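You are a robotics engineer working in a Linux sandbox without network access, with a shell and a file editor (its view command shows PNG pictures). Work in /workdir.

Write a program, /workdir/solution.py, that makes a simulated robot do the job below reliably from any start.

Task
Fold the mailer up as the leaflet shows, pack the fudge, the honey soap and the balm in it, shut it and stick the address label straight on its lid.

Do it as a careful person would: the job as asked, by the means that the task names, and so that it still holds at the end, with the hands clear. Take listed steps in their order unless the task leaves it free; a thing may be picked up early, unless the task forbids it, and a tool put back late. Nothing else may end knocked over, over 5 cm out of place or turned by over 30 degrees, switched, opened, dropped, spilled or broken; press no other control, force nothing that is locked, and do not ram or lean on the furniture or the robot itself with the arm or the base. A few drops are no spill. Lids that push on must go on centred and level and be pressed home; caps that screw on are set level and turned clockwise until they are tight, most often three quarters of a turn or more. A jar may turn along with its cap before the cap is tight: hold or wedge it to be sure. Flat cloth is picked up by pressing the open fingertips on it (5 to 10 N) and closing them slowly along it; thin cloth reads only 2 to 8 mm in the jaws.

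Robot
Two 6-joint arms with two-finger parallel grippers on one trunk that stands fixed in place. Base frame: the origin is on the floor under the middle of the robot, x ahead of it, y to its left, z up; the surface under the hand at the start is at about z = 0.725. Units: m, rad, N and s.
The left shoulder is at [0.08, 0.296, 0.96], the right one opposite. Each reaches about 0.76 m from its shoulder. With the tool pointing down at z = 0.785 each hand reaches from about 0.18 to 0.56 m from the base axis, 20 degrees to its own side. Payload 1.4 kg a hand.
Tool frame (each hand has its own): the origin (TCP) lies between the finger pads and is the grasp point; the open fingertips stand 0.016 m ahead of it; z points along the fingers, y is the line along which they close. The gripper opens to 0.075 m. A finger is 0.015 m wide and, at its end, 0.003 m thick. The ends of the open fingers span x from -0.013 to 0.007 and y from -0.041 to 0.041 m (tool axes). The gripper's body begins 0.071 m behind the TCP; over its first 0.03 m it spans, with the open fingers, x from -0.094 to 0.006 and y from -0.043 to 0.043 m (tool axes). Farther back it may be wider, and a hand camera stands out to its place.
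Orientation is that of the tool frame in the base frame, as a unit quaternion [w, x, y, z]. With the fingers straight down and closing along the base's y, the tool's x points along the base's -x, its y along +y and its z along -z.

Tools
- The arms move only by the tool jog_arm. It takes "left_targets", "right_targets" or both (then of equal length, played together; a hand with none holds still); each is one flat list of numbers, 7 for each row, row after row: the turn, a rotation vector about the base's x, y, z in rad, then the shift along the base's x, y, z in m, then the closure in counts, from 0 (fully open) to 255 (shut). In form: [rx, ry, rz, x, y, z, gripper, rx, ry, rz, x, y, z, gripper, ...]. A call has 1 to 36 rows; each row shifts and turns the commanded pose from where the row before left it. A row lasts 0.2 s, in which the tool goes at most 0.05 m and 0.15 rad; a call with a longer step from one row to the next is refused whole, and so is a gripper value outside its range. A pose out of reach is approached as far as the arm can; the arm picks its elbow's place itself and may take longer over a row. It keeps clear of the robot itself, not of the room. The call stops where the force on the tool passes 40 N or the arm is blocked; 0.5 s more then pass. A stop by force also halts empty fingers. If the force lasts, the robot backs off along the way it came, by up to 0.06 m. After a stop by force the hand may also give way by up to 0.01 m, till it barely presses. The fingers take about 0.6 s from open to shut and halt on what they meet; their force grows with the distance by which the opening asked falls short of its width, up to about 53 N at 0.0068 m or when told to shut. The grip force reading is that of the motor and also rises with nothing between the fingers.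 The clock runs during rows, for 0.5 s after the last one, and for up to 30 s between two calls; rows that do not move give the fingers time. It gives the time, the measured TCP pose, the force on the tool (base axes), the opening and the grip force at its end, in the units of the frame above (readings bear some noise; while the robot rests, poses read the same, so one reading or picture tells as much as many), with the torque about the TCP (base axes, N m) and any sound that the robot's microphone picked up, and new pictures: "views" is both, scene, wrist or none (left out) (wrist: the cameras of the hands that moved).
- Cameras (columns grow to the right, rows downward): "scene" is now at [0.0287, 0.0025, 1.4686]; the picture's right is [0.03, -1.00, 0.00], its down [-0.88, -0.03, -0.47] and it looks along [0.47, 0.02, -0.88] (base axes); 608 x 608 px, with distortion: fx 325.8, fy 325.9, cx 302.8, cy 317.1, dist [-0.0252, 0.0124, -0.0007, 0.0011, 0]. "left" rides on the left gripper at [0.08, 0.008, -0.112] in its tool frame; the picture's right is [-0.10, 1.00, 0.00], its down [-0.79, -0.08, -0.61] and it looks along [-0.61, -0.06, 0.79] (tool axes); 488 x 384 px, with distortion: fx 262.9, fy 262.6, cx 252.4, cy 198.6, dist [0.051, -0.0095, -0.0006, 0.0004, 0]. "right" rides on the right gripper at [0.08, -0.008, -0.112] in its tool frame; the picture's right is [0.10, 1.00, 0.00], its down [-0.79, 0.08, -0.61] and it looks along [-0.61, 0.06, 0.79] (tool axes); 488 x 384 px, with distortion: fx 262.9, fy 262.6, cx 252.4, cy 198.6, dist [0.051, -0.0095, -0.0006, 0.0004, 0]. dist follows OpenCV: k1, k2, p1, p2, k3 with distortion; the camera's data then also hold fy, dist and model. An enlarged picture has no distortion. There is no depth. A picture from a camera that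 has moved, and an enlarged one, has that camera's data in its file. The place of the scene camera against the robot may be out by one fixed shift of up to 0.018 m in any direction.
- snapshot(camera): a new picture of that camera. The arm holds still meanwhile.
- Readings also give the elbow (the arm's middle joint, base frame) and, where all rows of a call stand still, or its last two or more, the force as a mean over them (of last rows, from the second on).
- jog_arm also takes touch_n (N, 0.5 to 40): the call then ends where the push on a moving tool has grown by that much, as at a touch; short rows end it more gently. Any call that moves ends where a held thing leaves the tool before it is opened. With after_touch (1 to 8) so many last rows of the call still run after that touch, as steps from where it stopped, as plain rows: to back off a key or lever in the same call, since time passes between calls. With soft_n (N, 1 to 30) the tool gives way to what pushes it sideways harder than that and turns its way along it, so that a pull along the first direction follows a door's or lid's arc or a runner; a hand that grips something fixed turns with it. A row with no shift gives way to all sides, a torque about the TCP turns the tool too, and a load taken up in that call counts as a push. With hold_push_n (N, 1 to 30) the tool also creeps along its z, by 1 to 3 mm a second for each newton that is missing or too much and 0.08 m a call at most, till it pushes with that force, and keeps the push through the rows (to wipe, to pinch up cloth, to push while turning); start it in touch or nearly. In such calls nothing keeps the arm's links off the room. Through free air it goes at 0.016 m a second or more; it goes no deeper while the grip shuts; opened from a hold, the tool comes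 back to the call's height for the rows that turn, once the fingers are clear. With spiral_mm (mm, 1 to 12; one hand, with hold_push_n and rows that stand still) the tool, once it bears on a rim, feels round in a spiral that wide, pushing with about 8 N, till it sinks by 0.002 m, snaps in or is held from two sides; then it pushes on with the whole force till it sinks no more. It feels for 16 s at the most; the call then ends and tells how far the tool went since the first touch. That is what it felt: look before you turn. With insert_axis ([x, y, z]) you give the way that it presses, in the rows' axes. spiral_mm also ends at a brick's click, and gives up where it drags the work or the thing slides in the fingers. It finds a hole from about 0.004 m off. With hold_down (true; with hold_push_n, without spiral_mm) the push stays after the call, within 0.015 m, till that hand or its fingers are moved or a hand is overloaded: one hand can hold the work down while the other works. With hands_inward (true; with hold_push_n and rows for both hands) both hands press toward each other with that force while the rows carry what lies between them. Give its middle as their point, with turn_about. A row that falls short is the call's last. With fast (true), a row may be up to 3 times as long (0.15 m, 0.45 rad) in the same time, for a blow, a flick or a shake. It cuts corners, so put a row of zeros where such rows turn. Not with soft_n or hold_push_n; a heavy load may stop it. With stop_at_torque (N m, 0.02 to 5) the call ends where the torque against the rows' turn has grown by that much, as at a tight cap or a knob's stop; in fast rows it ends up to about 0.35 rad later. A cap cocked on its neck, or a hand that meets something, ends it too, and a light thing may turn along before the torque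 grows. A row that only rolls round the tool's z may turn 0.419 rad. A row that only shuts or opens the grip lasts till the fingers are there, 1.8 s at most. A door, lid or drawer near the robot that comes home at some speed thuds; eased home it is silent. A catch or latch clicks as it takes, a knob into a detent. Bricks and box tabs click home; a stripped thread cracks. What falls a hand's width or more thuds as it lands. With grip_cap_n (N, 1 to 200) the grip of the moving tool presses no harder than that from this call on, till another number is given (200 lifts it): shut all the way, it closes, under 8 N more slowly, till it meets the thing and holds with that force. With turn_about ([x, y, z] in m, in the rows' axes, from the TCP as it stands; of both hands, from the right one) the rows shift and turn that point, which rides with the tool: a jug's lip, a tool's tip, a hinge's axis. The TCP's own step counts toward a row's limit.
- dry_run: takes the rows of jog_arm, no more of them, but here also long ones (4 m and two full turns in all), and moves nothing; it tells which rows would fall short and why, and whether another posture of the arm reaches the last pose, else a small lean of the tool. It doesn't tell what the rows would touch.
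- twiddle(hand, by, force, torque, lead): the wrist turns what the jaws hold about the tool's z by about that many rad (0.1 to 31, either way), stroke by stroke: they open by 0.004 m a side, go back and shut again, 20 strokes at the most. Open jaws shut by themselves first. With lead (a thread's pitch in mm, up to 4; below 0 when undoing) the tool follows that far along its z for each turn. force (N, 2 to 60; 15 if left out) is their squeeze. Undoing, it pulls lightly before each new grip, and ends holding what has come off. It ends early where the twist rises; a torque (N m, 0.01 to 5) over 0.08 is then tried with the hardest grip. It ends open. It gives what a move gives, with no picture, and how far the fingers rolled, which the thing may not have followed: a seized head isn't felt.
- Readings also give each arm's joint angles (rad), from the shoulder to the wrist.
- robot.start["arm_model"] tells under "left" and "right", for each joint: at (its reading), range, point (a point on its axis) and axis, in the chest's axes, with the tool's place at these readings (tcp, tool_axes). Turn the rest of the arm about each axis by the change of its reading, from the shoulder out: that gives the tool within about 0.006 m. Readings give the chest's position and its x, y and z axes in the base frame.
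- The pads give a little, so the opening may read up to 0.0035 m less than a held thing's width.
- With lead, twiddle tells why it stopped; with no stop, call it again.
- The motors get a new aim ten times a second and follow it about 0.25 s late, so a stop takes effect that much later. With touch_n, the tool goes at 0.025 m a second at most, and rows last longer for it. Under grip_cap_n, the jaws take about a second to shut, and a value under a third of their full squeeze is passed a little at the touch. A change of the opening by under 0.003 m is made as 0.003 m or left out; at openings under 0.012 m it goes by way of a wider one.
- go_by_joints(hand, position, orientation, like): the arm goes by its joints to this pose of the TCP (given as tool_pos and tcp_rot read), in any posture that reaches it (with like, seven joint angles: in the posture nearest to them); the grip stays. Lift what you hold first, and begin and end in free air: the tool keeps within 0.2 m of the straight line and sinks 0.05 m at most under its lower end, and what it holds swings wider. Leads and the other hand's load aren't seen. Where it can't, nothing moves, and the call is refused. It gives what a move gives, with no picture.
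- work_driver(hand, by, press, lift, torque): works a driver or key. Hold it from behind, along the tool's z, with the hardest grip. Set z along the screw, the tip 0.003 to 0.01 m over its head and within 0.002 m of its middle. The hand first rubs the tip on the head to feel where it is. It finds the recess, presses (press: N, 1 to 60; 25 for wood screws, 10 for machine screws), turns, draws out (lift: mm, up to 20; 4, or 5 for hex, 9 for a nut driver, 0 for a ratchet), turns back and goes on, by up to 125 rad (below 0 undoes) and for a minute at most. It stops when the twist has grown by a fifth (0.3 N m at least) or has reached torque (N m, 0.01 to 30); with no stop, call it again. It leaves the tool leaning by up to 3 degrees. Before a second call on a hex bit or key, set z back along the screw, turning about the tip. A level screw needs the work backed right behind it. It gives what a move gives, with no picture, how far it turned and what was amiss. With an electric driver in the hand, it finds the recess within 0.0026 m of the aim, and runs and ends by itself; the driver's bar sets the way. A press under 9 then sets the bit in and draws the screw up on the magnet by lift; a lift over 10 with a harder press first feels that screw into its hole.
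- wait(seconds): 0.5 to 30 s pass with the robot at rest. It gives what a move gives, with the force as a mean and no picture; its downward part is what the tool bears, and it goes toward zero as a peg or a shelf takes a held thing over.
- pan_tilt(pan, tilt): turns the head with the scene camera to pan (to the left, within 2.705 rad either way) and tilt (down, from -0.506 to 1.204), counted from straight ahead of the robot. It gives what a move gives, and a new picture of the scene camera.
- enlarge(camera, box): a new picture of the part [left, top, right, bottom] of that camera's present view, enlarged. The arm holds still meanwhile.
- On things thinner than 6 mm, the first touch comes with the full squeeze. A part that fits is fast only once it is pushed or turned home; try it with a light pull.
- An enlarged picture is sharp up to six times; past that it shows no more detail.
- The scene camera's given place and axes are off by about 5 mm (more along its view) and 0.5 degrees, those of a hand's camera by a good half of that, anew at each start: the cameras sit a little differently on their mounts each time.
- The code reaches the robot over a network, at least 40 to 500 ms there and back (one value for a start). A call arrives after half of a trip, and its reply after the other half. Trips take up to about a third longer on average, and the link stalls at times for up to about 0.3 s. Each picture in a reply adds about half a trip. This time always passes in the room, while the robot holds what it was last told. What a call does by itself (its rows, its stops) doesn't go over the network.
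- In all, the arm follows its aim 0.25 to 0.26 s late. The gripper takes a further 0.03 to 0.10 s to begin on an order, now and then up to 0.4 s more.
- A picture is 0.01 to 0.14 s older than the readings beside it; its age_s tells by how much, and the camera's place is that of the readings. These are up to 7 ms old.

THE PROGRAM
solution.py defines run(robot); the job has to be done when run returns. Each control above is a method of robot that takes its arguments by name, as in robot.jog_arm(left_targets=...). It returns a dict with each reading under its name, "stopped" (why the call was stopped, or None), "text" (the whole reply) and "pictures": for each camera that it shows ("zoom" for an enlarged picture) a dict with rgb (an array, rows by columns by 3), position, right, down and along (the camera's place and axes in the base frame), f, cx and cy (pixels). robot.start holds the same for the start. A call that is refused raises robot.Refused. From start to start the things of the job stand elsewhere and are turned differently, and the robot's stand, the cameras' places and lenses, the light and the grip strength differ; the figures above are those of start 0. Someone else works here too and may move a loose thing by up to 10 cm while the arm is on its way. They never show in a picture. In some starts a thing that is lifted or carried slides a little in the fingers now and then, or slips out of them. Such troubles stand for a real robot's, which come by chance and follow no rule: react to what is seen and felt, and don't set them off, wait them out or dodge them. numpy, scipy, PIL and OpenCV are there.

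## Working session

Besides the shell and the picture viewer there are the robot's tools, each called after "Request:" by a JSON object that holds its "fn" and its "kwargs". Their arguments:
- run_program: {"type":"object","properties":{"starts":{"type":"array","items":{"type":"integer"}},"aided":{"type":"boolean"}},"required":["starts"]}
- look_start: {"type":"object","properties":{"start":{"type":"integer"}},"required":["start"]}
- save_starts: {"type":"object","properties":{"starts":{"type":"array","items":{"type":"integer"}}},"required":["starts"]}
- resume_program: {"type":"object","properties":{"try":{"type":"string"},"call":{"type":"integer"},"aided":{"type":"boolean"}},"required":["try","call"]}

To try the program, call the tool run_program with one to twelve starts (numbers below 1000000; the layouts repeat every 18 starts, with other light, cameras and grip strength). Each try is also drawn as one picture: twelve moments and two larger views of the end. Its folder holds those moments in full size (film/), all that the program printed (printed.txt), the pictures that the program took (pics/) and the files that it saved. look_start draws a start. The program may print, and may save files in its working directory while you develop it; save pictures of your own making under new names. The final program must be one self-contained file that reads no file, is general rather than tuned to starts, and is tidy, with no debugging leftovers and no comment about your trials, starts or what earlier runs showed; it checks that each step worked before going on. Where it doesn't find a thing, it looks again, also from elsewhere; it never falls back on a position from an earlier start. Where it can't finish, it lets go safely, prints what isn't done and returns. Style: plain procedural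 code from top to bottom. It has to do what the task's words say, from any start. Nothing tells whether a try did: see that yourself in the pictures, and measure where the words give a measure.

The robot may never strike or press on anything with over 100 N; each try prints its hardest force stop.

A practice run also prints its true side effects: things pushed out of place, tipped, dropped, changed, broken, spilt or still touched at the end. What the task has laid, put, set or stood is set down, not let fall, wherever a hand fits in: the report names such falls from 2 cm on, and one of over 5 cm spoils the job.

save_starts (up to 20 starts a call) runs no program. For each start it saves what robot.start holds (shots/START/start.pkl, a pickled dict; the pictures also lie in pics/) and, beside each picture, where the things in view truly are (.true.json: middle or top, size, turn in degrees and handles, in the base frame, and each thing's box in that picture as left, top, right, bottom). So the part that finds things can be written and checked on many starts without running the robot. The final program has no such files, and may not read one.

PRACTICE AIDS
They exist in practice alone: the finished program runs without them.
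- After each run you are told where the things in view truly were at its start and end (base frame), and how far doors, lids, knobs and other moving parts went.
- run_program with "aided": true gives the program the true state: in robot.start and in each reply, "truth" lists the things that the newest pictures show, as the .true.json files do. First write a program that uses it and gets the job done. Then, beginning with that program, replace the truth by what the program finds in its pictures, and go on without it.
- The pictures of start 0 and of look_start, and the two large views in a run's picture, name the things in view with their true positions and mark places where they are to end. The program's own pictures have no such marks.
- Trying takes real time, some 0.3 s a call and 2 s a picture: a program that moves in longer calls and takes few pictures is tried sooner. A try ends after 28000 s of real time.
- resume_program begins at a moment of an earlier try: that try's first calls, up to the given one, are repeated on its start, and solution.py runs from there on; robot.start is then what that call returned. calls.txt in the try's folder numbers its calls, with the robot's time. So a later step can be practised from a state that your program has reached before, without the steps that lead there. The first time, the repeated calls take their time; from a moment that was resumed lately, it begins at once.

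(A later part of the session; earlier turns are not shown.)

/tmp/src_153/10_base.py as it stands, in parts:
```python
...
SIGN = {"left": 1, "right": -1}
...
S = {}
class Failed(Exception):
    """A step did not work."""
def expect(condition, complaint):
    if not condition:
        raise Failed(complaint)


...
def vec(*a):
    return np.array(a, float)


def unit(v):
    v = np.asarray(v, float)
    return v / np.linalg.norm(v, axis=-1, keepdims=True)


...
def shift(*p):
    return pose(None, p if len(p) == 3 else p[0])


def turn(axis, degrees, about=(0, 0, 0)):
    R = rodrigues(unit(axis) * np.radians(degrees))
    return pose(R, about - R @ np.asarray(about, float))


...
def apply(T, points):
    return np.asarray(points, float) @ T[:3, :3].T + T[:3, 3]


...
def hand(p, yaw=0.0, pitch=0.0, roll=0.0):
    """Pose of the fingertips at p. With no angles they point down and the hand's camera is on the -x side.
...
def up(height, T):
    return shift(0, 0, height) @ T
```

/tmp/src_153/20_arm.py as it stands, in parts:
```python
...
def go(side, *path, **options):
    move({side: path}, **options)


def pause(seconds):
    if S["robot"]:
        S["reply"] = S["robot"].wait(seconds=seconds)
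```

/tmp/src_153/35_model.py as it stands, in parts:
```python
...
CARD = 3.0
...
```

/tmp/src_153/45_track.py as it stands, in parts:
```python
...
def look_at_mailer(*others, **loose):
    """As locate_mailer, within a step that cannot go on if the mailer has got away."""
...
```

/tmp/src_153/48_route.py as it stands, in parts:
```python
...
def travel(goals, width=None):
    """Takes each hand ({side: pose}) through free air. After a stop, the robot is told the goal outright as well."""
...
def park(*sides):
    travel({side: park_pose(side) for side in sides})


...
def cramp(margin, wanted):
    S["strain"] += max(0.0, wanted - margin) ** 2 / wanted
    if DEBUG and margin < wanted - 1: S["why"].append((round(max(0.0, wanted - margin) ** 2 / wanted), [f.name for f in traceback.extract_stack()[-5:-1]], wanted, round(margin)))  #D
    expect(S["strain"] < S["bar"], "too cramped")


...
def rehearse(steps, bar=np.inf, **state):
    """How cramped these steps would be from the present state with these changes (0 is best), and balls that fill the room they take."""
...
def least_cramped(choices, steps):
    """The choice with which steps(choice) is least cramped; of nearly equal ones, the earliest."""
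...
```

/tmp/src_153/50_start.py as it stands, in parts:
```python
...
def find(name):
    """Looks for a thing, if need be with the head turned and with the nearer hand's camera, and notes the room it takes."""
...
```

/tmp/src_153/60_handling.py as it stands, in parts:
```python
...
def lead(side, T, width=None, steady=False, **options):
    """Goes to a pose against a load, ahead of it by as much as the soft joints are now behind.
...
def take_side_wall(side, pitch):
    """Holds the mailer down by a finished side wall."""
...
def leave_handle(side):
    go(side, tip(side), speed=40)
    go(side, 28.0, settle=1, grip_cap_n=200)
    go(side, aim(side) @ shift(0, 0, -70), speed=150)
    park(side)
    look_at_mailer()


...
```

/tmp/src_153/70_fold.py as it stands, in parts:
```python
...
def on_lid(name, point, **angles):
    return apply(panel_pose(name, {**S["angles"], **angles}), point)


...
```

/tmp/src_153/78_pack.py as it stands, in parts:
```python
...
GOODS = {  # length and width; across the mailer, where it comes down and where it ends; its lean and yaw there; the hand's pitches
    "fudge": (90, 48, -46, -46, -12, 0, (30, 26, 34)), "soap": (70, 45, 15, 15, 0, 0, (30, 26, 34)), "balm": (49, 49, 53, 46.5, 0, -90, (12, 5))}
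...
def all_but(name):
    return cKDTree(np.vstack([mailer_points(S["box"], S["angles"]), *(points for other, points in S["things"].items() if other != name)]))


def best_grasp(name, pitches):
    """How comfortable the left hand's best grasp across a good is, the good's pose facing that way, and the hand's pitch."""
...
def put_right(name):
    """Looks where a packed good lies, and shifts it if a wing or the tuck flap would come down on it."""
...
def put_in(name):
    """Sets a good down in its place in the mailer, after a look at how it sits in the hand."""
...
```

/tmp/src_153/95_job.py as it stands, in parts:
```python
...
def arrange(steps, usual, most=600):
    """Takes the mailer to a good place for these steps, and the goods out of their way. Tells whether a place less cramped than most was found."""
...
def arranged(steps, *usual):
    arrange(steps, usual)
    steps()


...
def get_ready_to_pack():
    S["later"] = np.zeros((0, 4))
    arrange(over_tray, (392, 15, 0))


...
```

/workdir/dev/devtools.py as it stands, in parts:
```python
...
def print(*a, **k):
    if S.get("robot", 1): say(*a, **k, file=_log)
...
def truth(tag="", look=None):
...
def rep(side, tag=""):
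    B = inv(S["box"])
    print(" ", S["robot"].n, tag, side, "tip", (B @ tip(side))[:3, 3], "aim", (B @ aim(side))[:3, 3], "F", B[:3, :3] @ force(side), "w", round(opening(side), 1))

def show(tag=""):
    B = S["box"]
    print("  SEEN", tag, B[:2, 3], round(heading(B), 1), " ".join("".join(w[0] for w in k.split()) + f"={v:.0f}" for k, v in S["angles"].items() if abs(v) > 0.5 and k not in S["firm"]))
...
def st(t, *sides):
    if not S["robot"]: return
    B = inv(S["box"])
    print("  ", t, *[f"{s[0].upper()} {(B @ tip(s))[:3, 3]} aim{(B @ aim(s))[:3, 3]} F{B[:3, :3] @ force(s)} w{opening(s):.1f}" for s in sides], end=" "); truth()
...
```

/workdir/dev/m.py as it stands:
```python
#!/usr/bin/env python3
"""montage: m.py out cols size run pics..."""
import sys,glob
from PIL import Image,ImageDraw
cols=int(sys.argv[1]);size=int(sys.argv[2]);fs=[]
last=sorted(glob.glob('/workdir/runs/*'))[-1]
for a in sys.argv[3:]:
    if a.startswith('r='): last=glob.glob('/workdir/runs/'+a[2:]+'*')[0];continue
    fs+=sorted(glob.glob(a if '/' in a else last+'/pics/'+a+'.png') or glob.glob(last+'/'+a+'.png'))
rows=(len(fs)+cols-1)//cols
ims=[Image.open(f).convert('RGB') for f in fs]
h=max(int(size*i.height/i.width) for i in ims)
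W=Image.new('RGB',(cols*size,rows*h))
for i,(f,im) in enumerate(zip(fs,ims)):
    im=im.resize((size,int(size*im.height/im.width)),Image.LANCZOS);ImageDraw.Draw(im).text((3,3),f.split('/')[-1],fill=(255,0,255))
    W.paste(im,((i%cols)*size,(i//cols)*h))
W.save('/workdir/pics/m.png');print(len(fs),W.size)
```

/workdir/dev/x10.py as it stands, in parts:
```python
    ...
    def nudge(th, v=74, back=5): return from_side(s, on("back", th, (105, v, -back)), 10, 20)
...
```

```bash
cd /workdir && sed -n 140,368p src/70_fold.py | cut -c1-170
```

```text
    S["angles"].update({"front": 82.0, "left front ear": -14.0, "right front ear": -14.0})
    look_at_mailer({"front": 0.1}, {"front": 40.0})
    show(); truth()  #D
    expect(S["angles"]["front"] > 60, "the front wall does not stand")


EAR_WAYS = {  # the ear's angle, then yaw, pitch and roll of the left hand that pushes it
    "front": ((-22, -85, 30, 15), (10, -70, 40, 5), (40, -45, 45, -10), (70, -20, 40, -25), (95, 0, 30, -35), (120, 0, 22, -42),
              (138, 0, 18, -45), (153, 0, 15, -45)),
    "back": ((-38, -10, 20, -45), (10, -20, 35, -35), (40, -30, 45, -30), (70, -30, 45, -30), (95, -30, 45, -30), (120, -30, 45, -30),
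             (138, -30, 45, -30), (153, -30, 45, -30))}


def fold_ear(side, wall):
    """Pushes an ear far in with the fingertips, so that it springs back to a right angle."""
    name, sign = f"{side} {wall} ear", SIGN[side]
    point = (-86 if wall == "front" else 86, sign * 130)
    way = [touching(name, angle, point, S["box"] @ hand((0, 0, 0), sign * yaw, pitch, sign * roll))
           for angle, yaw, pitch, roll in EAR_WAYS[wall]]
    outside = shift(S["box"][:3, 1] * sign * 30) @ way[0]
    travel({side: up(70, outside)}, 0.0)
    go(side, outside, way[0], speed=100, settle=1)
    for T in way[1:]:
        lead(side, T)
    pause(4)
    st("ear", side)  #D
    expect(lag(side) < 18, f"the {name} did not go round")
    go(side, way[5], way[4], way[3], up(70, way[3]), speed=100)
    S["angles"][name] = 88.0


def straighten_back_wall(side):
    """Nudges the back wall upright, where its crease's friction holds it."""
    def pusher(angle, v=74):
        return from_side(side, on("back", angle, (103, SIGN[side] * v, -5)), -10, 20)

    travel({side: up(40, pusher(58, 170))}, 0.0)
    go(side, pusher(58, 150), pusher(58), speed=100, settle=1)
    for angle in (80, 90, 93):
        lead(side, pusher(angle), settle=1)
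    go(side, pusher(72), pusher(72, 170), up(80, pusher(72, 170)), speed=100)
    S["angles"]["back"] = 87.0


def straddling(side, outer, top, inner, r, low, u, pitch):
    """The open hand with one fingertip on the outer wall and one on the inner wall, folded by these angles; also its opening."""
    sign, angles = SIGN[side], {"left outer": outer, "left top": top, "left inner": inner}
    a = apply(panel_pose("left inner", angles), (0, 163.1 + r, -0.5))[1:]
    b = apply(panel_pose("left outer", angles), (0, 93.4 + low, -0.5))[1:]
    (v, w), (dv, dw) = (a + b) / 2, a - b
    lean = 90 - np.degrees(np.arctan2(-dv, dw))
    return S["box"] @ shift(u, sign * v, w) @ turn(X, -sign * lean) @ hand((0, 0, 0), 0, pitch), np.clip(np.hypot(dv, dw), 13, OPEN)


def raise_side(side):
    """Tilts the mailer by its front wall, sets the fingertips under the side wall and stands that up."""
    sign, other = SIGN[side], OTHER[side]

    def tilted(angle):
        return turn(X, sign * angle, (0, -sign * 93, 0))

    def under(tilt, angle, above, r=112, below=0):
        a = np.radians(angle)
        p = apply(tilted(tilt), (-15, sign * (93.4 + r * np.cos(a)), 1.5 + r * np.sin(a))) - below * Z
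        return from_side(side, p, -8, above)

    go(other, tip(other), S["box"] @ tilted(24) @ S["handle"], speed=50, settle=1)
    st("tilted", other)  #D
    travel({side: up(60, under(24, 0, 22, 170, 25))}, 0.0)
    go(side, under(24, 0, 22, 170, 25), under(24, 0, 22, 112, 25), under(24, 0, 20, 112, 8), speed=100, settle=1)
    st("under", side); photo("under")  #D
    move({other: [S["box"] @ tilted(12) @ S["handle"], up(2, S["box"] @ S["handle"])],
          side: [under(12, 28, 18), under(0, 55, 16)]}, speed=40, settle=1)
    bear_down(other, S["box"] @ S["handle"], 12)
    st("lowered", side, other)  #D
    for angle in (62, 72):
        lead(side, under(0, angle, 15))
    S["angles"].update(side_wall(side, 67, 7, 7))
    look_at_mailer()
    st("raised", side, other); show()  #D


ROLL = (  # the angles of outer wall, top and inner wall, where on these the fingertips lie, and the hand's place and pitch along the wall
    (88, 20, 16, 44, 38, -10, 10), (91, 42, 20, 46, 40, 5, 22), (91, 55, 38, 46, 34, 18, 33), (91, 68, 50, 46, 28, 28, 42),
    (91, 78, 66, 46, 25, 33, 47), (91, 77, 86, 46, 22, 33, 49), (90, 72, 102, 46, 21, 31, 51))


def side_wall(side, *angles):
    return {f"{side} {name}": float(angle) for name, angle in zip(("outer", "top", "inner"), angles)}


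def fold_side(side):
    """Raises a side wall and rolls it in. One that stands half rolled is taken up where it is."""
    if S["angles"].get(f"{side} top", 0.0) < 25:
        raise_side(side)
        return roll_side(side, ROLL)
    look_at_mailer(side_wall(side, 52, 46, 50))
    sprung = S["angles"][f"{side} outer"] < 78
    states = ROLL[1 if sprung else 4:]
    T, width = straddling(side, *states[0])
    T = shift(SIGN[side] * 42 * sprung * S["box"][:3, 1]) @ T
    travel({side: T @ shift(0, 0, -65)}, OPEN if sprung else width)
    go(side, T, speed=100, settle=1)
    st("regained", side); photo("regained")  #D
    roll_side(side, states[:1] + states)


def roll_side(side, states):
    """Rolls the inner wall over the ears between the two fingertips, then presses the wall down till its tabs click."""
    clicks = S["clicks"]
    for state in states:
        lead(side, *straddling(side, *state), speed=60, settle=1)
        st(state[:3], side)  #D
    S["angles"].update(side_wall(side, 89, 75, 98))
    press_home(side, clicks)
    go(side, 50.0, settle=1)
    go(side, aim(side) @ shift(0, 0, -60), up(60, aim(side) @ shift(0, 0, -70)), speed=100)
    expect(S["clicks"] > clicks or not S["robot"], f"the {side} tabs did not click home")
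    S["angles"].update(side_wall(side, 90, 90, 90), front=88.0, back=88.0)
    S["firm"] |= {f"{side} {name}" for name in ("outer", "top", "inner", "front ear", "back ear")}
    park(side)
    look_at_mailer()
    show(); truth(); print("clicks", S["clicks"] - clicks)  #D


def press_home(side, clicks):
    """Squeezes the rolled wall till its tabs stand over their slots, leans the palm on its top, and eases the squeeze till they slide in."""
    def lean(load):
        for _ in range(12):
            if force(side)[2] > load or np.linalg.norm(force(side)) > 31:
                break
            go(side, S[side]["aim"] + step, speed=20, settle=1)
            st("lean", side)  #D

    go(side, 0.0, grip_cap_n=10, settle=4)
    st("first", side)  #D
    leave_handle(OTHER[side])
    spot = tip(side)
    if not S["robot"]:
        return go(side, up(-12, spot), spot)
    step = reached(side, up(-1.5, true_tip(S[side], loaded(side, spot, -1.5 * Z, (6, 0, -75))))) - reached(side, spot)
    for squeeze in (50, 25, 17, 12, 8, 5) * 3:
        if S["clicks"] > clicks:
            break
        if squeeze == 50:
            go(side, spot, speed=30)
        go(side, 0.0, grip_cap_n=squeeze, settle=4)
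        st(f"cap{squeeze}", side)  #D
        lean(18 if squeeze == 50 else 25)
    go(side, spot, speed=30)
    go(side, 18.0, grip_cap_n=200, settle=1)
    st("cap0", side)  #D
    lean(23)
    pause(2)
    st("home", side)  #D
    go(side, up(3, tip(side)), speed=30)


def across(p, pitch, side, outward=37):
    """The hand at p with one finger ahead of the other, leaning towards the robot."""
    return S["box"] @ shift(p) @ turn(Y, -pitch) @ turn(X, -SIGN[side] * outward) @ hand((0, 0, 0), SIGN[side] * -90)


def on_lid(name, point, **angles):
    return apply(panel_pose(name, {**S["angles"], **angles}), point)


def fold_tuck(side):
    """Pinches the tuck flap and bends it forward, then pushes it on past a right angle with one finger."""
    def at(lid, tuck, r, w=CARD / 2):
        return on_lid("tuck", (228.6 + r, SIGN[side] * 48, w), lid=lid, tuck=tuck)

    def pushing(lid, tuck, r=45):
        return across(at(lid, tuck, r, 0), 50, side) @ shift(0, -SIGN[side] * 20, 0)

    back, lid, tuck = (S["angles"].get(name, 0.0) for name in ("back", "lid", "tuck"))
    G = across(at(lid, tuck, 32), max(15.0, back + lid + tuck - 90), side)
    travel({side: G @ shift(0, 0, -60)}, 60.0)
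    go(side, G, speed=100, settle=1)
    st("around", side)  #D
    go(side, 0.0, settle=3, grip_cap_n=200)
    expect_grip(side, 5, 4, "tuck flap")
    st("pinched", side)  #D
    for lid, tuck in ((-26, 45), (-26, 65), (-28, 88)):
        lead(side, across(at(lid, tuck, 35), back + lid + tuck - 90, side))
        st(tuck, side)  #D
    go(side, (pushing(-27, 60, 35), 40.0), pushing(-27, 40, 35), pushing(-27, 40), pushing(-27, 66), speed=60)
    st("open", side)  #D
    for lid, tuck in ((-28, 84), (-29, 98), (-30, 108), (-32, 117), (-34, 127)):
        lead(side, pushing(lid, tuck), settle=1)
        st(tuck, side)  #D
    pause(6)
    go(side, pushing(-28, 100), pushing(-26, 65), pushing(-26, 65) @ shift(0, 0, -60), speed=80)
    park(side)
    S["angles"].update(lid=-26.0, tuck=78.0)
    look_at_mailer(lid=15, tuck=0.1)
    show(); truth()  #D
    expect(not stands_out("tuck", 45.0), "the tuck flap is not folded")
    S["firm"].add("tuck")


def fold_wing(side):
    """One finger pushes the wing round, the other ends behind the lid, and they squeeze it far over."""
    sign = SIGN[side]

    def funnel(angle, ahead, above, lid, slack=0.0):
        a, b = np.radians((angle, ahead))
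        v, n = 39 * np.cos(a) + 2 * np.sin(a), 39 * np.sin(a) - 2 * np.cos(a)
        width = 56.0 if angle < 100 else slack + (n + 1.5) * np.cos(b) - (v - 1.5) * np.sin(b)
        T = S["box"] @ panel_pose("lid", {**S["angles"], "lid": lid}) @ shift(179, sign * (82.1 + v), CARD / 2 + n)
        return T @ turn(X, sign * ahead) @ hand((0, 0, 0), -sign * above, 0, -sign * 90) @ shift(0, sign * width / 2, 0), float(width)

    behind = funnel(-30, 25, 38, S["angles"]["lid"])[0]
    travel({side: up(40, behind @ shift(0, 0, -60))}, 56.0)
    go(side, behind @ shift(0, 0, -60), behind, speed=100, settle=1)
    st("behind", side)  #D
    for state in ((15, 25, 38, -10), (40, 25, 35, -6), (65, 25, 30, -6), (90, 22, 20, -11), (112, 14, 12, -13, 13), (130, 8, 6, -13, 4),
                  (145, 5, 6, -13), (158, 5, 6, -13), (162, 5, 6, -13)):
        lead(side, *funnel(*state), steady=True, settle=1)
        st(state, side)  #D
    expect_grip(side, 19, 4, "wing against the lid")
    pause(8)
    relax(side, funnel(130, 8, 6, -13, 5), funnel(105, 16, 12, -13, 13), funnel(80, 25, 25, -13))
    go(side, up(40, aim(side) @ shift(0, 0, -70)))
    park(side)
    S["angles"].update({f"{side} wing": 93.0, "lid": -15.0})
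    look_at_mailer({f"{side} wing": 30.0}, {f"{side} wing": 60.0}, lid=15)
    show(); truth()  #D
    expect(S["angles"][f"{side} wing"] > 82, f"the {side} wing is not folded")
```

```bash
cd /workdir && sed -n '/MARK rears/,/MARK topack/p' runs/153_start77/log.txt | cut -c1-230 | sed -n '1,8p;22,70p'; python dev/m.py 3 500 r=153_start77 failed_lside0 failed_balm0 >/dev/null; python - <<'E'
import cv2,numpy as np
R='/workdir/runs/'
fs=[R+'153_start77/failed_lside0.png',R+'153_start77/failed_balm0.png',R+'153_start75/failed_ready0.png']
import glob
fs+=sorted(glob.glob(R+'153_start75/pics/07*_left.png'))[-1:]
ims=[cv2.imread(f) for f in fs]
ims=[cv2.resize(i,(int(i.shape[1]*450/i.shape[0]),450)) for i in ims]
cv2.imwrite('/workdir/pics/m.png',np.hstack(ims)); print(fs)
E
```

```text
cpu 2.0 MARK rears call 324 t 643.7
   hover balm 0.73 [-1.2  1.7 10.1] 0 pitch 20 comfort 15
   drawbacks 0 [39. inf] 52
   aside balm [570. 420.] 0
   hover fudge 0.81 [-2.4  1.   0.9] 1 pitch 20 comfort 15
   drawbacks 0 [49. inf] 50
   aside fudge [450. 420.] 0
   look 0.0 False
  SEEN  [405.6  25.4] -0.5 lw=44 b=82 l=-16 lbe=-17 rbe=85 f=93 lfe=88 rfe=88
T 403  box[393, 24, 727],-91,0 Lbe=71 Lfe=88 Lw=40
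  drag {'left': (-5, 175, -90, 14), 'right': (-5, 175, -90, 14)} True 0.0 0.0
   look 0.0096 False
  SEEN  [405.3  19. ] -0.2 lw=44 b=82 l=-17 lbe=-17 rbe=85 f=93 lfe=88 rfe=88
T 417  box[393, 17, 726],-90,0 Lfe=88 Lw=40
   look 0.0095 False
   handle R [-57.1 -40.2  27.2] aim[-62.5 -49.   19. ] F[-0.4 -1.2  8.7] w2.0 T 424  box[395, 17, 726],-91,0 B=80 F=90 Lfe=88 L=-16 Rbe=85 Rfe=86 Rw=-1
  SEEN  [407.7  19.1] -0.6 lw=44 b=82 l=-19 lbe=-17 rbe=86 f=92 lfe=88 rfe=88
   ear L [37.1 56.  33.3] aim[39.4 59.  32.5] F[-1.3  0.2  0.3] w0.0 T 434  box[395, 17, 726],-91,0 B=69 F=90 Lbe=146 Lfe=88 Lw=40 Rbe=85 Rfe=86
   detour left (0, 70, 0) (0.5,) 16 14
   tilted R [-55.8 -56.3  48.8] aim[-57.1 -55.8  46.3] F[ 0.2 -0.2  1.4] w2.0 T 442  box[396, 8, 765],-91,24 B=88 F=90 Lbe=85 Rbe=85 Rfe=86 Ro=23 Rt=1
   under L [-13.8 177.6 113.6] aim[-15.  179.  114.7] F[ 0.1 -0.6 -2.4] w0.0 T 444  box[396, 8, 765],-91,24 B=88 F=90 Lfe=88 Rbe=85 Rfe=86 Ro=23 Rt=1
   lowered L [-14.4 156.2  89.7] aim[-15.  157.6  93.2] F[0.6 1.4 0.5] w0.0 R [-56.5 -43.1  27.3] aim[-62.  -52.8  18.6] F[-1.2 -1.9 10.5] w2.0 T 447  box[397, 14, 727],-91,0 F=90 Lbe=85 Lfe=88 Li=4 Lw=40 Lo=51 Lt=5 Rbe=85 Rfe=86 
   look 0.0014 False
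   raised L [-15.9 132.3 109.6] aim[-17.2 133.8 111.3] F[ 2.4  2.  -2.3] w0.0 R [-58.1 -38.   27.3] aim[-63.7 -47.6  18.6] F[-1.1 -1.2 10. ] w2.0 T 450  box[397, 14, 727],-91,0 F=90 Lbe=87 Lfe=88 Li=4 Lw=40 Lo=69 Lt=5 Rbe=85 Rfe=8
  SEEN  [408.9  14.5] -0.1 lw=43 b=86 l=-14 lbe=91 rbe=86 f=93 lfe=88 rfe=88 lo=69 lt=4 li=6
   (88, 20, 16) L [-11.9  83.4  76.8] aim[-11.4  85.4  74.9] F[-0.6  6.   3.5] w74.5 T 451  box[397, 14, 726],-91,0 F=90 Lbe=91 Lfe=91 Li=13 Lw=47 Lo=90 Lt=17 Rbe=85 Rfe=86 Ro=9
   (91, 42, 20) L [ 3.  72.4 63.4] aim[ 5.6 73.5 64.8] F[ 1.2  2.5 -0.4] w68.7 T 452  box[398, 13, 726],-91,0 F=90 Lbe=96 Lfe=93 Li=12 Lw=47 Lo=90 Lt=56 Rbe=85 Rfe=86 Ro=9
   (91, 55, 38) L [17.1 68.1 50.8] aim[20.6 68.6 52.9] F[1.  0.7 0.5] w62.2 T 453  box[399, 12, 726],-92,0 B=77 F=90 Lbe=99 Lfe=92 Li=30 Lw=47 Lo=90 Lt=68 Rfe=86 Ro=9
   (91, 68, 50) L [28.6 69.2 40.3] aim[31.3 70.2 40.7] F[-1.7  2.2  4.1] w51.7 T 454  box[400, 11, 726],-93,0 B=77 F=90 Lbe=96 Lfe=90 Li=61 Lw=47 Lo=90 Lt=60 Rfe=86 Ro=9 TAB[90.4, 60.2, 61.2] 32.73 34.06
   (91, 78, 66) L [36.3 74.7 30.5] aim[35.5 77.1 28.1] F[-2.7  2.9  3.4] w35.7 T 455  box[400, 11, 726],-93,0 B=77 F=90 Lbe=91 Lfe=90 Li=96 Lw=47 Lo=90 Lt=50 Rfe=86 Ro=9 TAB[89.7, 50.4, 96.5] 53.34 15.41
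   [stop] 456 stopped in row 3 (left hand): the held thing left the tool; the commanded pose is now the measured one
   (91, 77, 86) L [37.8 81.2 28. ] aim[32.3 85.6 20.3] F[-0.4  0.1  6.6] w25.8 T 457  box[401, 11, 726],-93,0 B=78 F=89 Lbe=89 Lfe=90 Li=112 Lw=47 Lo=89 Lt=47 Rfe=86 Ro=9 TAB[89.4, 46.6, 112.4] 65.64 9.71
   (90, 72, 102) L [36.7 84.3 26.7] aim[25.6 92.2 14.4] F[0.6 4.6 6. ] w17.0 T 458  box[401, 11, 726],-93,0 B=78 F=89 Lbe=90 Lfe=90 Li=123 Lo=90 Lt=49 Rbe=85 Rfe=86 Ro=9 TAB[90.4, 48.9, 122.6] 78.80 5.57
   first L [36.4 85.  25.8] aim[25.6 92.2 14.4] F[0.6 4.7 6.3] w16.7 T 459  box[401, 11, 726],-93,0 B=79 F=89 Lbe=90 Lfe=90 Li=123 Lo=90 Lt=49 Rbe=85 Rfe=86 Ro=9 TAB[90.4, 49.0, 122.9] 79.24 5.50
   look 0.0007 False
   cap50 L [34.4 86.6 27.8] aim[31.1 93.1 25.3] F[0.  2.  3.5] w8.8 T 467  box[405, 3, 727],-91,1 B=82 F=89 Lbe=90 Lfe=90 Li=121 Lw=47 Lo=90 Lt=59 L=-17 Rbe=85 TAB[90.4, 58.9, 120.6] 87.00 3.97
   lean L [33.8 86.6 26.2] aim[29.4 93.8 22. ] F[0.1 1.  5.8] w8.8 T 468  box[405, 2, 727],-91,0 B=82 F=89 Lbe=90 Lfe=90 Li=121 Lw=47 Lo=90 Lt=59 L=-17 Rbe=85 TAB[90.4, 58.8, 120.7] 87.01 3.98
   lean L [34.4 85.6 25.9] aim[27.7 94.5 18.8] F[-3.2  4.5 10.8] w8.8 T 469  box[405, 1, 727],-91,0 B=82 F=89 Lbe=90 Lfe=90 Li=121 Lw=47 Lo=90 Lt=59 L=-17 Rbe=85 TAB[90.4, 58.9, 120.6] 87.00 3.97
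   lean L [34.5 87.2 25. ] aim[25.9 95.2 15.5] F[-3.8  2.4 16.9] w8.5 T 470  box[405, 1, 727],-91,1 B=82 F=89 Lbe=90 Lfe=90 Li=121 Lw=47 Lo=90 Lt=59 L=-17 Rbe=85 TAB[90.4, 58.9, 120.7] 87.11 3.97
   lean L [34.4 87.5 24.6] aim[24.1 95.9 12.3] F[-5.8  2.6 22.5] w8.5 T 471  box[405, 1, 727],-91,1 B=82 F=89 Lbe=90 Lfe=90 Li=121 Lw=47 Lo=90 Lt=59 L=-17 Rbe=85 TAB[90.4, 58.8, 120.7] 87.01 3.98
   cap25 L [34.8 86.1 24.8] aim[24.1 95.9 12.3] F[-5.1  4.1 22.2] w9.2 T 472  box[405, 1, 727],-91,1 B=82 F=89 Lbe=90 Lfe=90 Li=120 Lw=47 Lo=90 Lt=60 L=-17 Rbe=85 TAB[90.4, 60.0, 119.6] 87.05 3.86
   lean L [35.4 87.  24.3] aim[22.3 96.7  9.2] F[-5.7  4.5 26. ] w9.2 T 473  box[405, 1, 727],-91,1 B=82 F=89 Lbe=90 Lfe=90 Li=118 Lw=47 Lo=90 Lt=62 L=-17 Rbe=85 TAB[90.4, 61.7, 118.0] 87.06 3.68
   cap17 L [36.  86.6 24.3] aim[22.3 96.7  9.2] F[-7.   3.6 25.7] w9.5 T 474  box[405, 0, 727],-92,1 B=82 F=89 Lbe=90 Lfe=90 Li=115 Lw=47 Lo=90 Lt=65 L=-17 Rbe=85 TAB[90.4, 64.8, 115.0] 87.01 3.35
   cap12 L [36.5 86.5 24.7] aim[22.3 96.7  9.2] F[-3.3  1.5 20.9] w9.5 T 475  box[405, 0, 727],-92,0 B=82 F=89 Lbe=90 Lfe=90 Li=114 Lw=47 Lo=90 Lt=66 L=-17 Rbe=85 TAB[90.4, 66.4, 113.5] 87.05 3.18
   lean L [37.3 86.1 24.3] aim[20.4 97.4  6. ] F[-5.5  3.2 26.5] w9.9 T 476  box[405, 0, 727],-92,0 B=82 F=89 Lbe=90 Lfe=90 Li=110 Lw=47 Lo=90 Lt=70 L=-17 Rbe=85 TAB[90.4, 69.7, 110.4] 87.12 2.82
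   cap8 L [37.4 85.8 24. ] aim[20.4 97.4  6. ] F[-4.7  1.5 21.6] w9.9 T 477  box[405, 0, 726],-92,0 B=82 F=89 Lbe=90 Lfe=90 Li=109 Lw=47 Lo=90 Lt=72 L=-17 Rbe=85 TAB[90.4, 71.5, 108.6] 87.05 2.61
   lean L [38.7 84.9 24.1] aim[18.5 98.2  2.8] F[-9.1  2.5 26.4] w10.2 T 478  box[406, -1, 726],-92,0 B=83 F=89 Lbe=90 Lfe=90 Li=106 Lw=47 Lo=90 Lt=74 L=-17 Rbe=85 TAB[90.4, 73.8, 106.4] 87.09 2.35
   cap5 L [38.7 84.9 24.1] aim[18.5 98.2  2.8] F[-8.3  2.6 25.2] w10.2 T 479  box[406, -1, 726],-92,0 B=83 F=89 Lbe=90 Lfe=90 Li=106 Lw=47 Lo=90 Lt=74 L=-17 Rbe=85 TAB[90.4, 74.4, 105.7] 86.96 2.28
   cap50 L [36.5 84.6 28.5] aim[31.1 93.1 25.3] F[-1.   0.9  1.3] w8.8 T 481  box[406, -1, 727],-90,1 B=83 F=89 Lbe=90 Lfe=90 Li=108 Lw=47 Lo=90 Lt=72 L=-17 Rbe=85 TAB[90.4, 71.8, 108.4] 87.16 2.58
   lean L [36.8 85.1 28.1] aim[29.4 93.8 22. ] F[-2.3  1.7  4.1] w8.5 T 482  box[406, -1, 727],-90,1 B=83 F=89 Lbe=90 Lfe=90 Li=109 Lw=47 Lo=90 Lt=72 L=-17 Rbe=85 TAB[90.4, 71.5, 108.7] 87.17 2.61
   lean L [36.2 85.2 26.1] aim[27.7 94.5 18.8] F[-1.3  0.9  6. ] w8.5 T 483  box[407, -2, 727],-90,0 B=83 F=89 Lbe=90 Lfe=90 Li=109 Lw=47 Lo=90 Lt=72 L=-17 Rbe=85 TAB[90.4, 71.5, 108.6] 87.05 2.61
   lean L [36.9 83.7 26.3] aim[25.9 95.2 15.5] F[-2.   2.1  7.7] w8.5 T 484  box[407, -2, 727],-90,0 B=83 F=89 Lbe=90 Lfe=90 Li=109 Lw=47 Lo=90 Lt=71 L=-17 Rbe=85 TAB[90.4, 71.4, 108.7] 87.06 2.62
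   lean L [37.4 83.8 25.7] aim[24.1 95.9 12.3] F[-3.8  3.5 12.9] w8.5 T 485  box[408, -3, 726],-90,0 B=83 F=89 Lbe=90 Lfe=90 Li=109 Lw=47 Lo=90 Lt=71 L=-17 Rbe=85 TAB[90.4, 71.3, 108.8] 87.06 2.64
   lean L [38.5 84.2 26. ] aim[22.3 96.7  9.2] F[-3.5  0.4  8.4] w8.5 T 486  box[409, -3, 727],-90,0 B=83 F=89 Lbe=90 Lfe=90 Li=109 Lw=47 Lo=90 Lt=71 L=-17 Rbe=85 TAB[90.4, 71.3, 108.8] 87.06 2.64
   lean L [38.5 84.2 24.8] aim[20.4 97.4  6. ] F[-7.9  4.3 19.3] w8.5 T 487  box[409, -3, 726],-90,0 B=83 F=89 Lbe=90 Lfe=90 Li=109 Lw=47 Lo=90 Lt=71 L=-17 Rbe=85 TAB[90.4, 71.3, 108.8] 87.06 2.64
   cap25 L [37.9 84.8 24.3] aim[20.4 97.4  6. ] F[-4.4  1.3 17.2] w8.8 T 488  box[409, -3, 726],-90,0 B=83 F=89 Lbe=90 Lfe=90 Li=109 Lw=47 Lo=90 Lt=71 L=-17 Rbe=85 TAB[90.4, 71.4, 108.7] 87.06 2.62
   lean L [38.4 83.9 24.5] aim[18.5 98.2  2.8] F[-8.3  3.2 27.7] w8.8 T 489  box[409, -3, 727],-90,0 B=83 F=89 Lbe=90 Lfe=90 Li=108 Lw=47 Lo=90 Lt=72 L=-17 Rbe=85 TAB[90.4, 72.0, 108.2] 87.15 2.56
['/workdir/runs/153_start77/failed_lside0.png', '/workdir/runs/153_start77/failed_balm0.png', '/workdir/runs/153_start75/failed_ready0.png', '/workdir/runs/153_start75/pics/075_left.png']
```

View /workdir/pics/m.png

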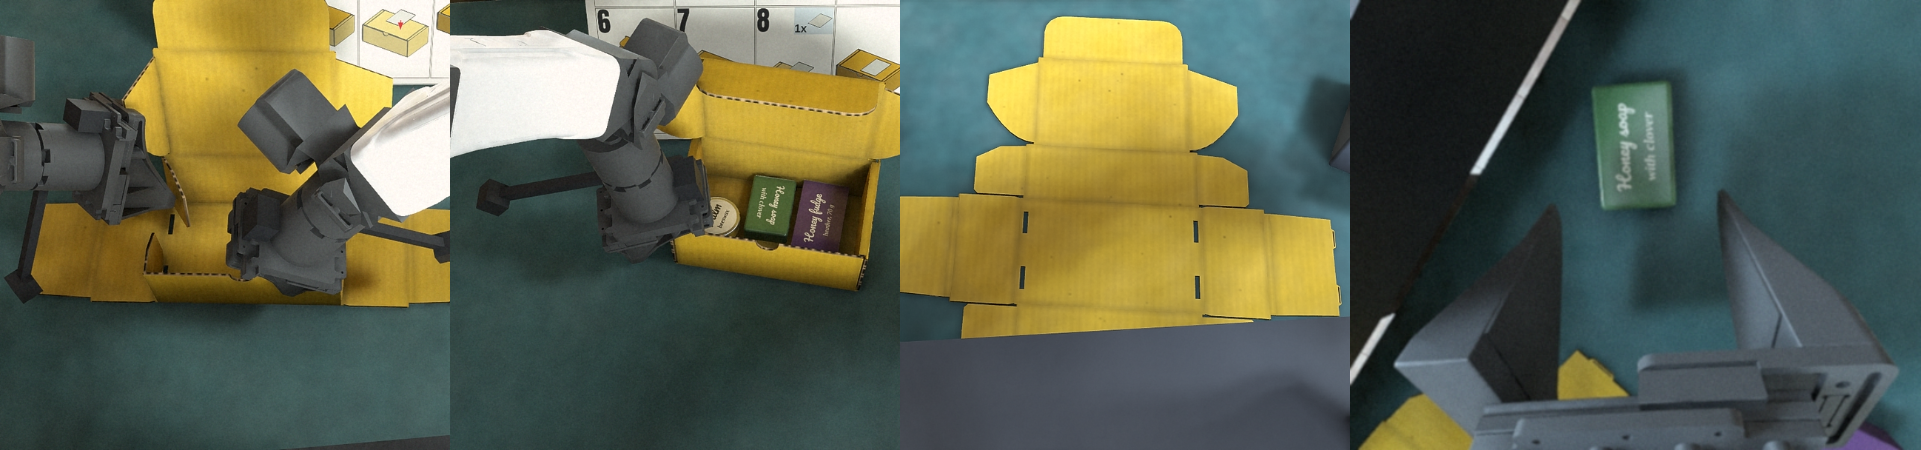

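```bash
cd /workdir && dev/e.sh <<'E'
rep('''def pick_up(name, pitches):
    """Grips a good gently and lifts it a little. Gives the hand's pitch."""
    length, width = GOODS[name][:2]
    for _ in range(4):
        comfort, T, pitch = best_grasp(name, pitches)
        expect(comfort > -3, f"the {name} is out of reach")
''','''def nudge(name):
    """Pushes a good that cannot be gripped where it lies some way towards the middle of the left arm's reach."""
    def stroke(way):
        d = apply(turn(Z, way[0]), unit((vec(400, 330, 0) - middle) * (1, 1, 0)))
        behind = np.max((middle - points) @ d) + 20
        before, after = (hand(middle + s * d + 8 * Z, np.degrees(np.arctan2(dy, dx)), way[1]) for s in (-behind, 75 - behind))
        if not S["robot"]:
            cramp(others.query(np.vstack([points + 30 * d, points + 65 * d]))[0].min(), 30)
        travel({"left": up(40, before)}, 24.0)
        go("left", before, speed=80, settle=1)
        go("left", after, speed=40, settle=1)
        go("left", up(50, shift(-10 * d) @ after), speed=80)

    middle, others, points = S["seen"][name][:3, 3], all_but(name), S["things"].pop(name)
    dx, dy, _ = middle - S["left"]["point"][0]
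    way = least_cramped(list(itertools.product((0, 25, -25, 50, -50, 75, -75), (20, 30, 40, 0, -25))), stroke)
    print("   nudge", name, way, rehearse(lambda: stroke(way))[0])  #D
    S["things"][name] = points
    stroke(way)
    park("left")


def pick_up(name, pitches):
    """Grips a good gently and lifts it a little. Gives the hand's pitch."""
    length, width = GOODS[name][:2]
    for _ in range(5):
        comfort, T, pitch = best_grasp(name, pitches)
        if comfort < -3:
            nudge(name)
            find(name)
            continue
''')
rep('''        raise Failed(f"the {name} is not where it was seen")''','''        raise Failed(f"the {name} is out of reach or not where it was seen")''')
rep('''def fold_tuck(side):''','''def lean_lid(side):
    """Pushes a lid that has come upright far back, so that it springs to a slant that leaves room for the hands."""
    def pusher(angle):
        return S["box"] @ hand(on_lid("lid", (190, SIGN[side] * 30, CARD + 3), lid=angle), -SIGN[side] * 35, 40)

    ahead = pusher(S["angles"]["lid"] + 20)
    travel({side: ahead @ shift(0, 0, -50)}, 0.0)
    go(side, ahead, speed=100, settle=1)
    for angle in (-15, -30, -42, -50, -50):
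        lead(side, pusher(angle), settle=1)
        st(angle, side)  #D
    pause(6)
    go(side, pusher(-20), pusher(0), pusher(0) @ shift(0, 0, -50), speed=80)
    park(side)
    S["angles"]["lid"] = -26.0
    look_at_mailer({"lid": -5.0}, lid=15)
    show(); truth()  #D
    expect(S["angles"]["lid"] < -15, "the lid does not lean back")


def fold_tuck(side):''')
rep('''def tuck_steps():''','''def slant_steps():
    take_side_wall("left", 30)
    lean_lid("right")
    leave_handle("left")


def tuck_steps():''')
rep('''    S["later"] = np.zeros((0, 4))
    arrange(over_tray, (392, 15, 0))
''','''    S["later"] = np.zeros((0, 4))
    if S["angles"]["lid"] > -19:
        arranged(slant_steps, 392, 12, 0)
    arrange(over_tray, (392, 15, 0))


def pack(name):
    if S["tries"]:
        get_ready_to_pack()
    if name not in S["inside"]:
        put_in(name)
    put_right(name)
''')
rep('''

def pack(name):
    if name not in S["inside"]:
        put_in(name)
    put_right(name)
''','')
rep('for S["tries"] in range(4):','for S["tries"] in range(6):')
E
tail -5 src/78_pack.py; V='("ready",2)' python dev/build.py r 153_start83 calibrate
```

```text
    for w in (30, 2):
        lead("left", packed(name, start, w) @ held, speed=40, settle=1)
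    set_down(name, held)
    if name == "soap":
        close_up_to_fudge()
resume 153_start83 call 55
```

Request:
{"fn": "resume_program", "kwargs": {"try": "153_start83", "call": 55, "aided": true}}

```text
start 83: the program ran to its end; ended at 162 s after 41 calls; force stops 0; side effects: none; picture: runs/154_start83/film.png
truly, at the start (base frame, m): mailer middle [0.336, -0.063, 0.726], turned -81.0 degrees; fudge middle [0.367, 0.269, 0.734], turned 179.0 degrees; mailer inside top [0.34, -0.063, 0.728], turned -81.0 degrees; honey soap middle [0.537, 0.207, 0.734], turned -98.0 degrees; balm middle [0.404, 0.377, 0.734], turned -27.0 degrees; address label middle [0.537, -0.329, 0.8], turned -75.0 degrees; mailer front wall middle [0.25, -0.077, 0.726], turned to 0.0 degrees (shut 90.0, open 0.0); mailer back wall middle [0.423, -0.05, 0.726], turned to -0.0 degrees (shut 90.0, open 0.0); mailer right outer wall middle [0.356, -0.187, 0.726], turned to -0.0 degrees (shut 90.0, open 0.0); mailer right front ear middle [0.269, -0.19, 0.726], turned to -0.0 degrees (shut 90.0, open 0.0); mailer right back ear middle [0.44, -0.163, 0.726], turned to 0.0 degrees (shut 90.0, open 0.0); mailer right wall top middle [0.361, -0.221, 0.726], turned to 0.0 degrees (shut 90.0, open 0.0); mailer left outer wall middle [0.317, 0.06, 0.726], turned to -0.0 degrees (shut 90.0, open 0.0); mailer left front ear middle [0.233, 0.037, 0.726], turned to -0.0 degrees (shut 90.0, open 0.0); mailer left inner wall middle [0.306, 0.128, 0.726], turned to 0.0 degrees (shut 90.0, open 0.0); mailer left back ear middle [0.404, 0.064, 0.726], turned to 0.0 degrees (shut 90.0, open 0.0)
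truly, at the end (base frame, m): mailer middle [0.336, -0.063, 0.726], turned -81.0 degrees; fudge middle [0.325, 0.303, 0.734], turned 135.0 degrees; mailer inside top [0.34, -0.063, 0.728], turned -81.0 degrees; honey soap middle [0.566, 0.332, 0.734], turned -45.0 degrees; balm middle [0.404, 0.377, 0.734], turned -27.0 degrees; address label middle [0.537, -0.329, 0.8], turned -75.0 degrees; mailer right inner wall middle [0.367, -0.255, 0.726], turned to 0.0 degrees (shut 90.0, open 0.0); mailer right wall top middle [0.361, -0.221, 0.726], turned to 0.0 degrees (shut 90.0, open 0.0); mailer right front ear middle [0.269, -0.19, 0.726], turned to -0.0 degrees (shut 90.0, open 0.0); mailer right outer wall middle [0.356, -0.187, 0.726], turned to -0.0 degrees (shut 90.0, open 0.0); label feeder middle [0.577, -0.319, 0.762], turned -75.0 degrees; mailer right back ear middle [0.44, -0.163, 0.726], turned to 0.0 degrees (shut 90.0, open 0.0); mailer left inner wall middle [0.306, 0.128, 0.726], turned to 0.0 degrees (shut 90.0, open 0.0)
truly, parts that move: mailer front wall turns from 90 (shut) to 0 (open) degrees: 0 at the start, 0 to 0 on the way, 0 at the end; mailer back wall turns from 90 (shut) to 0 (open) degrees: -0 at the start, -0 to -0 on the way, -0 at the end; mailer right outer wall turns from 90 (shut) to 0 (open) degrees: -0 at the start, -0 to -0 on the way, -0 at the end; mailer right front ear turns from 90 (shut) to 0 (open) degrees: -0 at the start, -0 to -0 on the way, -0 at the end; mailer right back ear turns from 90 (shut) to 0 (open) degrees: 0 at the start, 0 to 0 on the way, 0 at the end; mailer right wall top turns from 90 (shut) to 0 (open) degrees: 0 at the start, 0 to 0 on the way, 0 at the end; mailer left outer wall turns from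 90 (shut) to 0 (open) degrees: -0 at the start, -0 to -0 on the way, -0 at the end; mailer left front ear turns from 90 (shut) to 0 (open) degrees: -0 at the start, -0 to -0 on the way, -0 at the end
ALL DONE
```

```bash
cd /workdir && for r in $(ls runs | tail -1); do echo $r; tail -32 runs/$r/log.txt | cut -c1-200; done; cat src/46_things.py | cut -c1-170
```

```text
154_start83
   hover fudge 0.84 [ 1.  2. -0.] 0 pitch 20 comfort 15
   drawbacks 109 [inf 10.] 48
   aside fudge [330. 300.] -45
   hover soap 0.0 [0. 4. 0.] 0 pitch 20 comfort 15
   found soap [599.6 137.7] 86 0.71
   on edge soap 0.35 0.72 [589.9 133.1] -94
   nudge soap (0, 30) 0.0
   found soap [552.7 175.8] 82 0.77
   hover soap 0.45 [-1.7  2.  -0.1] 1 pitch 20 comfort 15
   found soap [552.7 176. ] 83 0.78
   on edge soap 0.33 0.78 [545.1 169.4] -98
   drawbacks 107 [inf 18.] 97
   aside soap [570. 330.] -45
cpu 12.4 MARK ready call 96 t 162.0


# ---------------------------------------------------------------- finding the other things

THINGS = {  # colour, length, width, height of the top face, thickness of what has that colour
    "fudge": ("purple", 89, 47, 18, 18), "soap": ("green", 68, 43, 18, 18), "balm": ("white", 43, 43, 18, 0), "label": ("white", 85, 60, 75, 0),
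    "fudge on edge": ("purple", 89, 18, 47, 47), "soap on edge": ("green", 68, 18, 44, 44), "label's far end": ("white", 55, 60, 75, 0)}
GRID = np.arange(100, 901, 2.0), np.arange(-700, 701, 2.0)


def colour(view, name):
    """How much (0 to 1) each pixel has this colour. White is judged against the table's brightness."""
    if name not in view:
        r, g, b = np.log(cv2.GaussianBlur(view["rgb"], (0, 0), 0.6) + 4).transpose(2, 0, 1)
        red, blue = r - g, b - g
        teal = np.minimum(-red - 0.15, blue + 0.2) / 0.1
        dim = np.median(r[teal > 0.5]) if np.mean(teal > 0.5) > 0.02 else np.percentile(r, 20)
        view.update(purple=(np.minimum(red + 0.15, blue) - 0.1) / 0.12, green=(np.minimum(-red, -blue) - 0.08) / 0.15, teal=teal,
                    white=np.minimum((r - dim - 0.45) / 0.45, (0.38 - np.maximum(np.abs(red), np.abs(blue))) / 0.15))
    return np.clip(view[name], 0, 1)


def shape_of(name):
    _, length, width, top, thick = THINGS[name]
    around = np.radians(np.arange(0, 360, 15))
    outline = np.c_[np.cos(around), np.sin(around)] if length == width else np.array([(1, 1), (1, -1), (-1, -1), (-1, 1)])
    return np.array([(*p, w) for p in outline * (length / 2, width / 2) for w in (top, top - thick)])


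def contrast(view, image, points, band):
    """How much more of the colour lies just inside the outline of these points than just outside it."""
    hull = cv2.convexHull(project(view, points).astype(np.float32))[:, 0]
    sides = np.roll(hull, -1, 0) - hull
    lengths = np.linalg.norm(sides, axis=1) + 1e-6
    spots = (hull + sides * np.linspace(0.08, 0.92, 9)[:, None, None, None]
             + (sides[:, ::-1] * (1, -1) / lengths[:, None]) * band * vec(-1, -0.4, 0.4, 1)[:, None, None])
    return np.nan_to_num(vec(0.5, 0.5, -0.5, -0.5) @ sample(image, spots)).mean(0) @ lengths / lengths.sum()


def fit_thing(view, name, T, steps=(8, 4, 2, 1, 0.4), hinge=None):
    """Shifts and turns a thing from T till its outline matches; gives the quality of the match and the pose.

    A hand's camera is near enough to tell its distance as well. A thing that is held at a hinge may droop about it.
    """
    shape, image = shape_of(name), colour(view, THINGS[name][0])
    scale = np.linalg.norm(np.diff(project(view, apply(T, [(0, 0, 18), (0, 1, 18)])), axis=0))
    for step in steps:
        def rated(T):
            return contrast(view, image, apply(T, shape), max(1.5, 1.5 * step * scale, 1.5 * scale)), T

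        axes = [Z if hinge else X, Y] + [unit(apply(inv(T), view["pose"][:3, 3]) - shape.mean(0))] * (view["camera"] != "scene" and step < 4)
        tries = [shift(s * step * axis) for s in (1, -1) for axis in axes] + [turn(Z, s * 1.5 * step) for s in (1, -1) if name != "balm"]
        tries += [turn(axis, s * step, hinge) for s in (1, -1) for axis in (Y, Z) if hinge]
        best = max((rated(T @ turn(Z, a)) for a in range(0, 180 if step == 8 and name != "balm" else 1, 15)), key=lambda found: found[0])
        while (better := max((rated(best[1] @ D) for D in tries), key=lambda found: found[0]))[0] > best[0] + 1e-4:
            best = better
        T = best[1]
    return best


def spot_thing(view, name):
    """The best match for a thing anywhere in a picture; None where there is none."""
    tint, length, width, top, _ = THINGS[name]
    image = colour(view, tint)
    r = np.hypot(*np.meshgrid(*[np.arange(-70, 71, 2.0)] * 2))
    inner, outer = r < width / 2, np.abs(r - np.hypot(length, width * (length != width)) / 2 - 11) < 5
    flat = from_above(view, image, shift(0, 0, TABLE + top), *GRID)
    score = cv2.filter2D(flat, -1, (inner / inner.sum() - 3 * outer / outer.sum()).astype(np.float32))
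    found = []
    while len(found) < 3 and score.max() > 0.3:
        i, j = np.unravel_index(score.argmax(), score.shape)
        quality, T = fit_thing(view, name, shift(GRID[0][i], GRID[1][j], TABLE))
        found.append((score.max() + quality, T))
        cv2.circle(score, (int(j), int(i)), 25, 0, -1)
    rating, T = max(found, key=lambda found: found[0], default=(0, None))
    return T if rating > (1.1 if tint == "white" else 0.8) else None


def outlines(view, image):
    """Convex outlines on the table of the patches that have a colour, the largest first."""
    flat = from_above(view, image, shift(0, 0, TABLE), *GRID)
    flat = cv2.morphologyEx((flat > 0.5).astype(np.uint8), cv2.MORPH_OPEN, np.ones((5, 5), np.uint8))
    patches = sorted(cv2.findContours(flat, cv2.RETR_EXTERNAL, cv2.CHAIN_APPROX_SIMPLE)[0], key=cv2.contourArea, reverse=True)
    return [np.c_[GRID[0][p[:, 0, 1]], GRID[1][p[:, 0, 0]]].astype(np.float32) for p in patches if cv2.contourArea(p) > 1500]


def survey_table(view):
    """Notes the part of the table that is in sight and the leaflet that stands on it."""
    S["table"] = cv2.convexHull(np.vstack(outlines(view, colour(view, "teal"))))
    for patch in outlines(view, colour(view, "white")):
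        if abs(patch[:, 1].mean()) < 400 and patch[:, 0].mean() > 550:
            hull = cv2.approxPolyDP(cv2.convexHull(patch), 6, True)[:, 0]
            a, b = max(zip(hull, np.roll(hull, -1, 0)), key=lambda e: abs(e[0][1] - e[1][1]) - 1.5 * (e[0][0] + e[1][0]))
            foot = shift(*(a + b) / 2, TABLE) @ turn(Z, wrap(np.degrees(np.arctan2(*(b - a)[::-1])) - 90, 180))
            S["things"]["leaflet"] = block(foot @ turn(Y, 12), 0, np.linalg.norm(b - a), 280)
            return
```

```bash
cd /workdir && V='("tuck",2)' python dev/build.py r 153_start77 rside
```

```text
resume 153_start77 call 571
```

Request:
{"fn": "resume_program", "kwargs": {"try": "153_start77", "call": 571, "aided": true}}

```text
start 77: the program ran to its end; ended at 1298 s after 113 calls; force stops 0; side effects: none; picture: runs/155_start77/film.png
truly, at the start (base frame, m): mailer middle [0.306, -0.028, 0.726], turned -120.0 degrees; fudge middle [0.445, 0.267, 0.734], turned 16.0 degrees; mailer inside top [0.309, -0.03, 0.728], turned -120.0 degrees; honey soap middle [0.288, 0.272, 0.734], turned 141.0 degrees; balm middle [0.5, 0.152, 0.734], turned 79.0 degrees; address label middle [0.359, -0.339, 0.8], turned -110.0 degrees; mailer right back ear middle [0.323, -0.171, 0.726], turned to 0.0 degrees (shut 90.0, open 0.0); mailer back wall middle [0.382, -0.072, 0.726], turned to -0.0 degrees (shut 90.0, open 0.0); mailer right lid wing middle [0.404, -0.207, 0.726], turned to 0.0 degrees (shut 90.0, open 0.0); mailer lid middle [0.457, -0.116, 0.726], turned to -0.0 degrees (shut 90.0, open 0.0); mailer right outer wall middle [0.243, -0.137, 0.726], turned to -0.0 degrees (shut 90.0, open 0.0); mailer right wall top middle [0.226, -0.167, 0.726],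 turned to 0.0 degrees (shut 90.0, open 0.0); mailer left inner wall middle [0.403, 0.14, 0.726], turned to 0.0 degrees (shut 90.0, open 0.0); mailer tuck flap middle [0.528, -0.157, 0.726], turned to -0.0 degrees (shut 90.0, open 0.0); mailer left wall top middle [0.386, 0.11, 0.726], turned to 0.0 degrees (shut 90.0, open 0.0); mailer left front ear middle [0.288, 0.115, 0.726], turned to -0.0 degrees (shut 90.0, open 0.0)
truly, at the end (base frame, m): mailer middle [0.444, 0.007, 0.726], turned -87.0 degrees; fudge middle [0.45, -0.042, 0.737], turned 4.0 degrees; mailer inside top [0.448, 0.007, 0.728], turned -87.0 degrees; honey soap middle [0.451, 0.005, 0.737], turned -176.0 degrees; balm middle [0.448, 0.051, 0.737], turned -6.0 degrees; address label middle [0.359, -0.339, 0.8], turned -110.0 degrees; label feeder middle [0.397, -0.353, 0.762], turned -110.0 degrees; mailer left lid wing middle [0.484, 0.11, 0.846], turned to 35.8 degrees (shut 90.0, open 0.0)
truly, parts that move: mailer right back ear turns from 90 (shut) to 0 (open) degrees: 0 at the start, -26.8 to 147.8 on the way, 89.5 at the end; mailer back wall turns from 90 (shut) to 0 (open) degrees: -0 at the start, -0.1 to 152.3 on the way, 90.7 at the end; mailer right lid wing turns from 90 (shut) to 0 (open) degrees: 0 at the start, -1.4 to 0.3 on the way, -0.7 at the end; mailer lid turns from 90 (shut) to 0 (open) degrees: -0 at the start, -50.1 to 6.2 on the way, -5.2 at the end; mailer right outer wall turns from 90 (shut) to 0 (open) degrees: -0 at the start, -0 to 90.4 on the way, 89.6 at the end; mailer right wall top turns from 90 (shut) to 0 (open) degrees: 0 at the start, -0.3 to 99.4 on the way, 92.7 at the end; mailer left inner wall turns from 90 (shut) to 0 (open) degrees: 0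 at the start, -0.1 to 122.9 on the way, 91.2 at the end; mailer tuck flap turns from 90 (shut) to 0 (open) degrees: -0 at the start, -1.2 to 86.4 on the way, 42.4 at the end
ALL DONE
```

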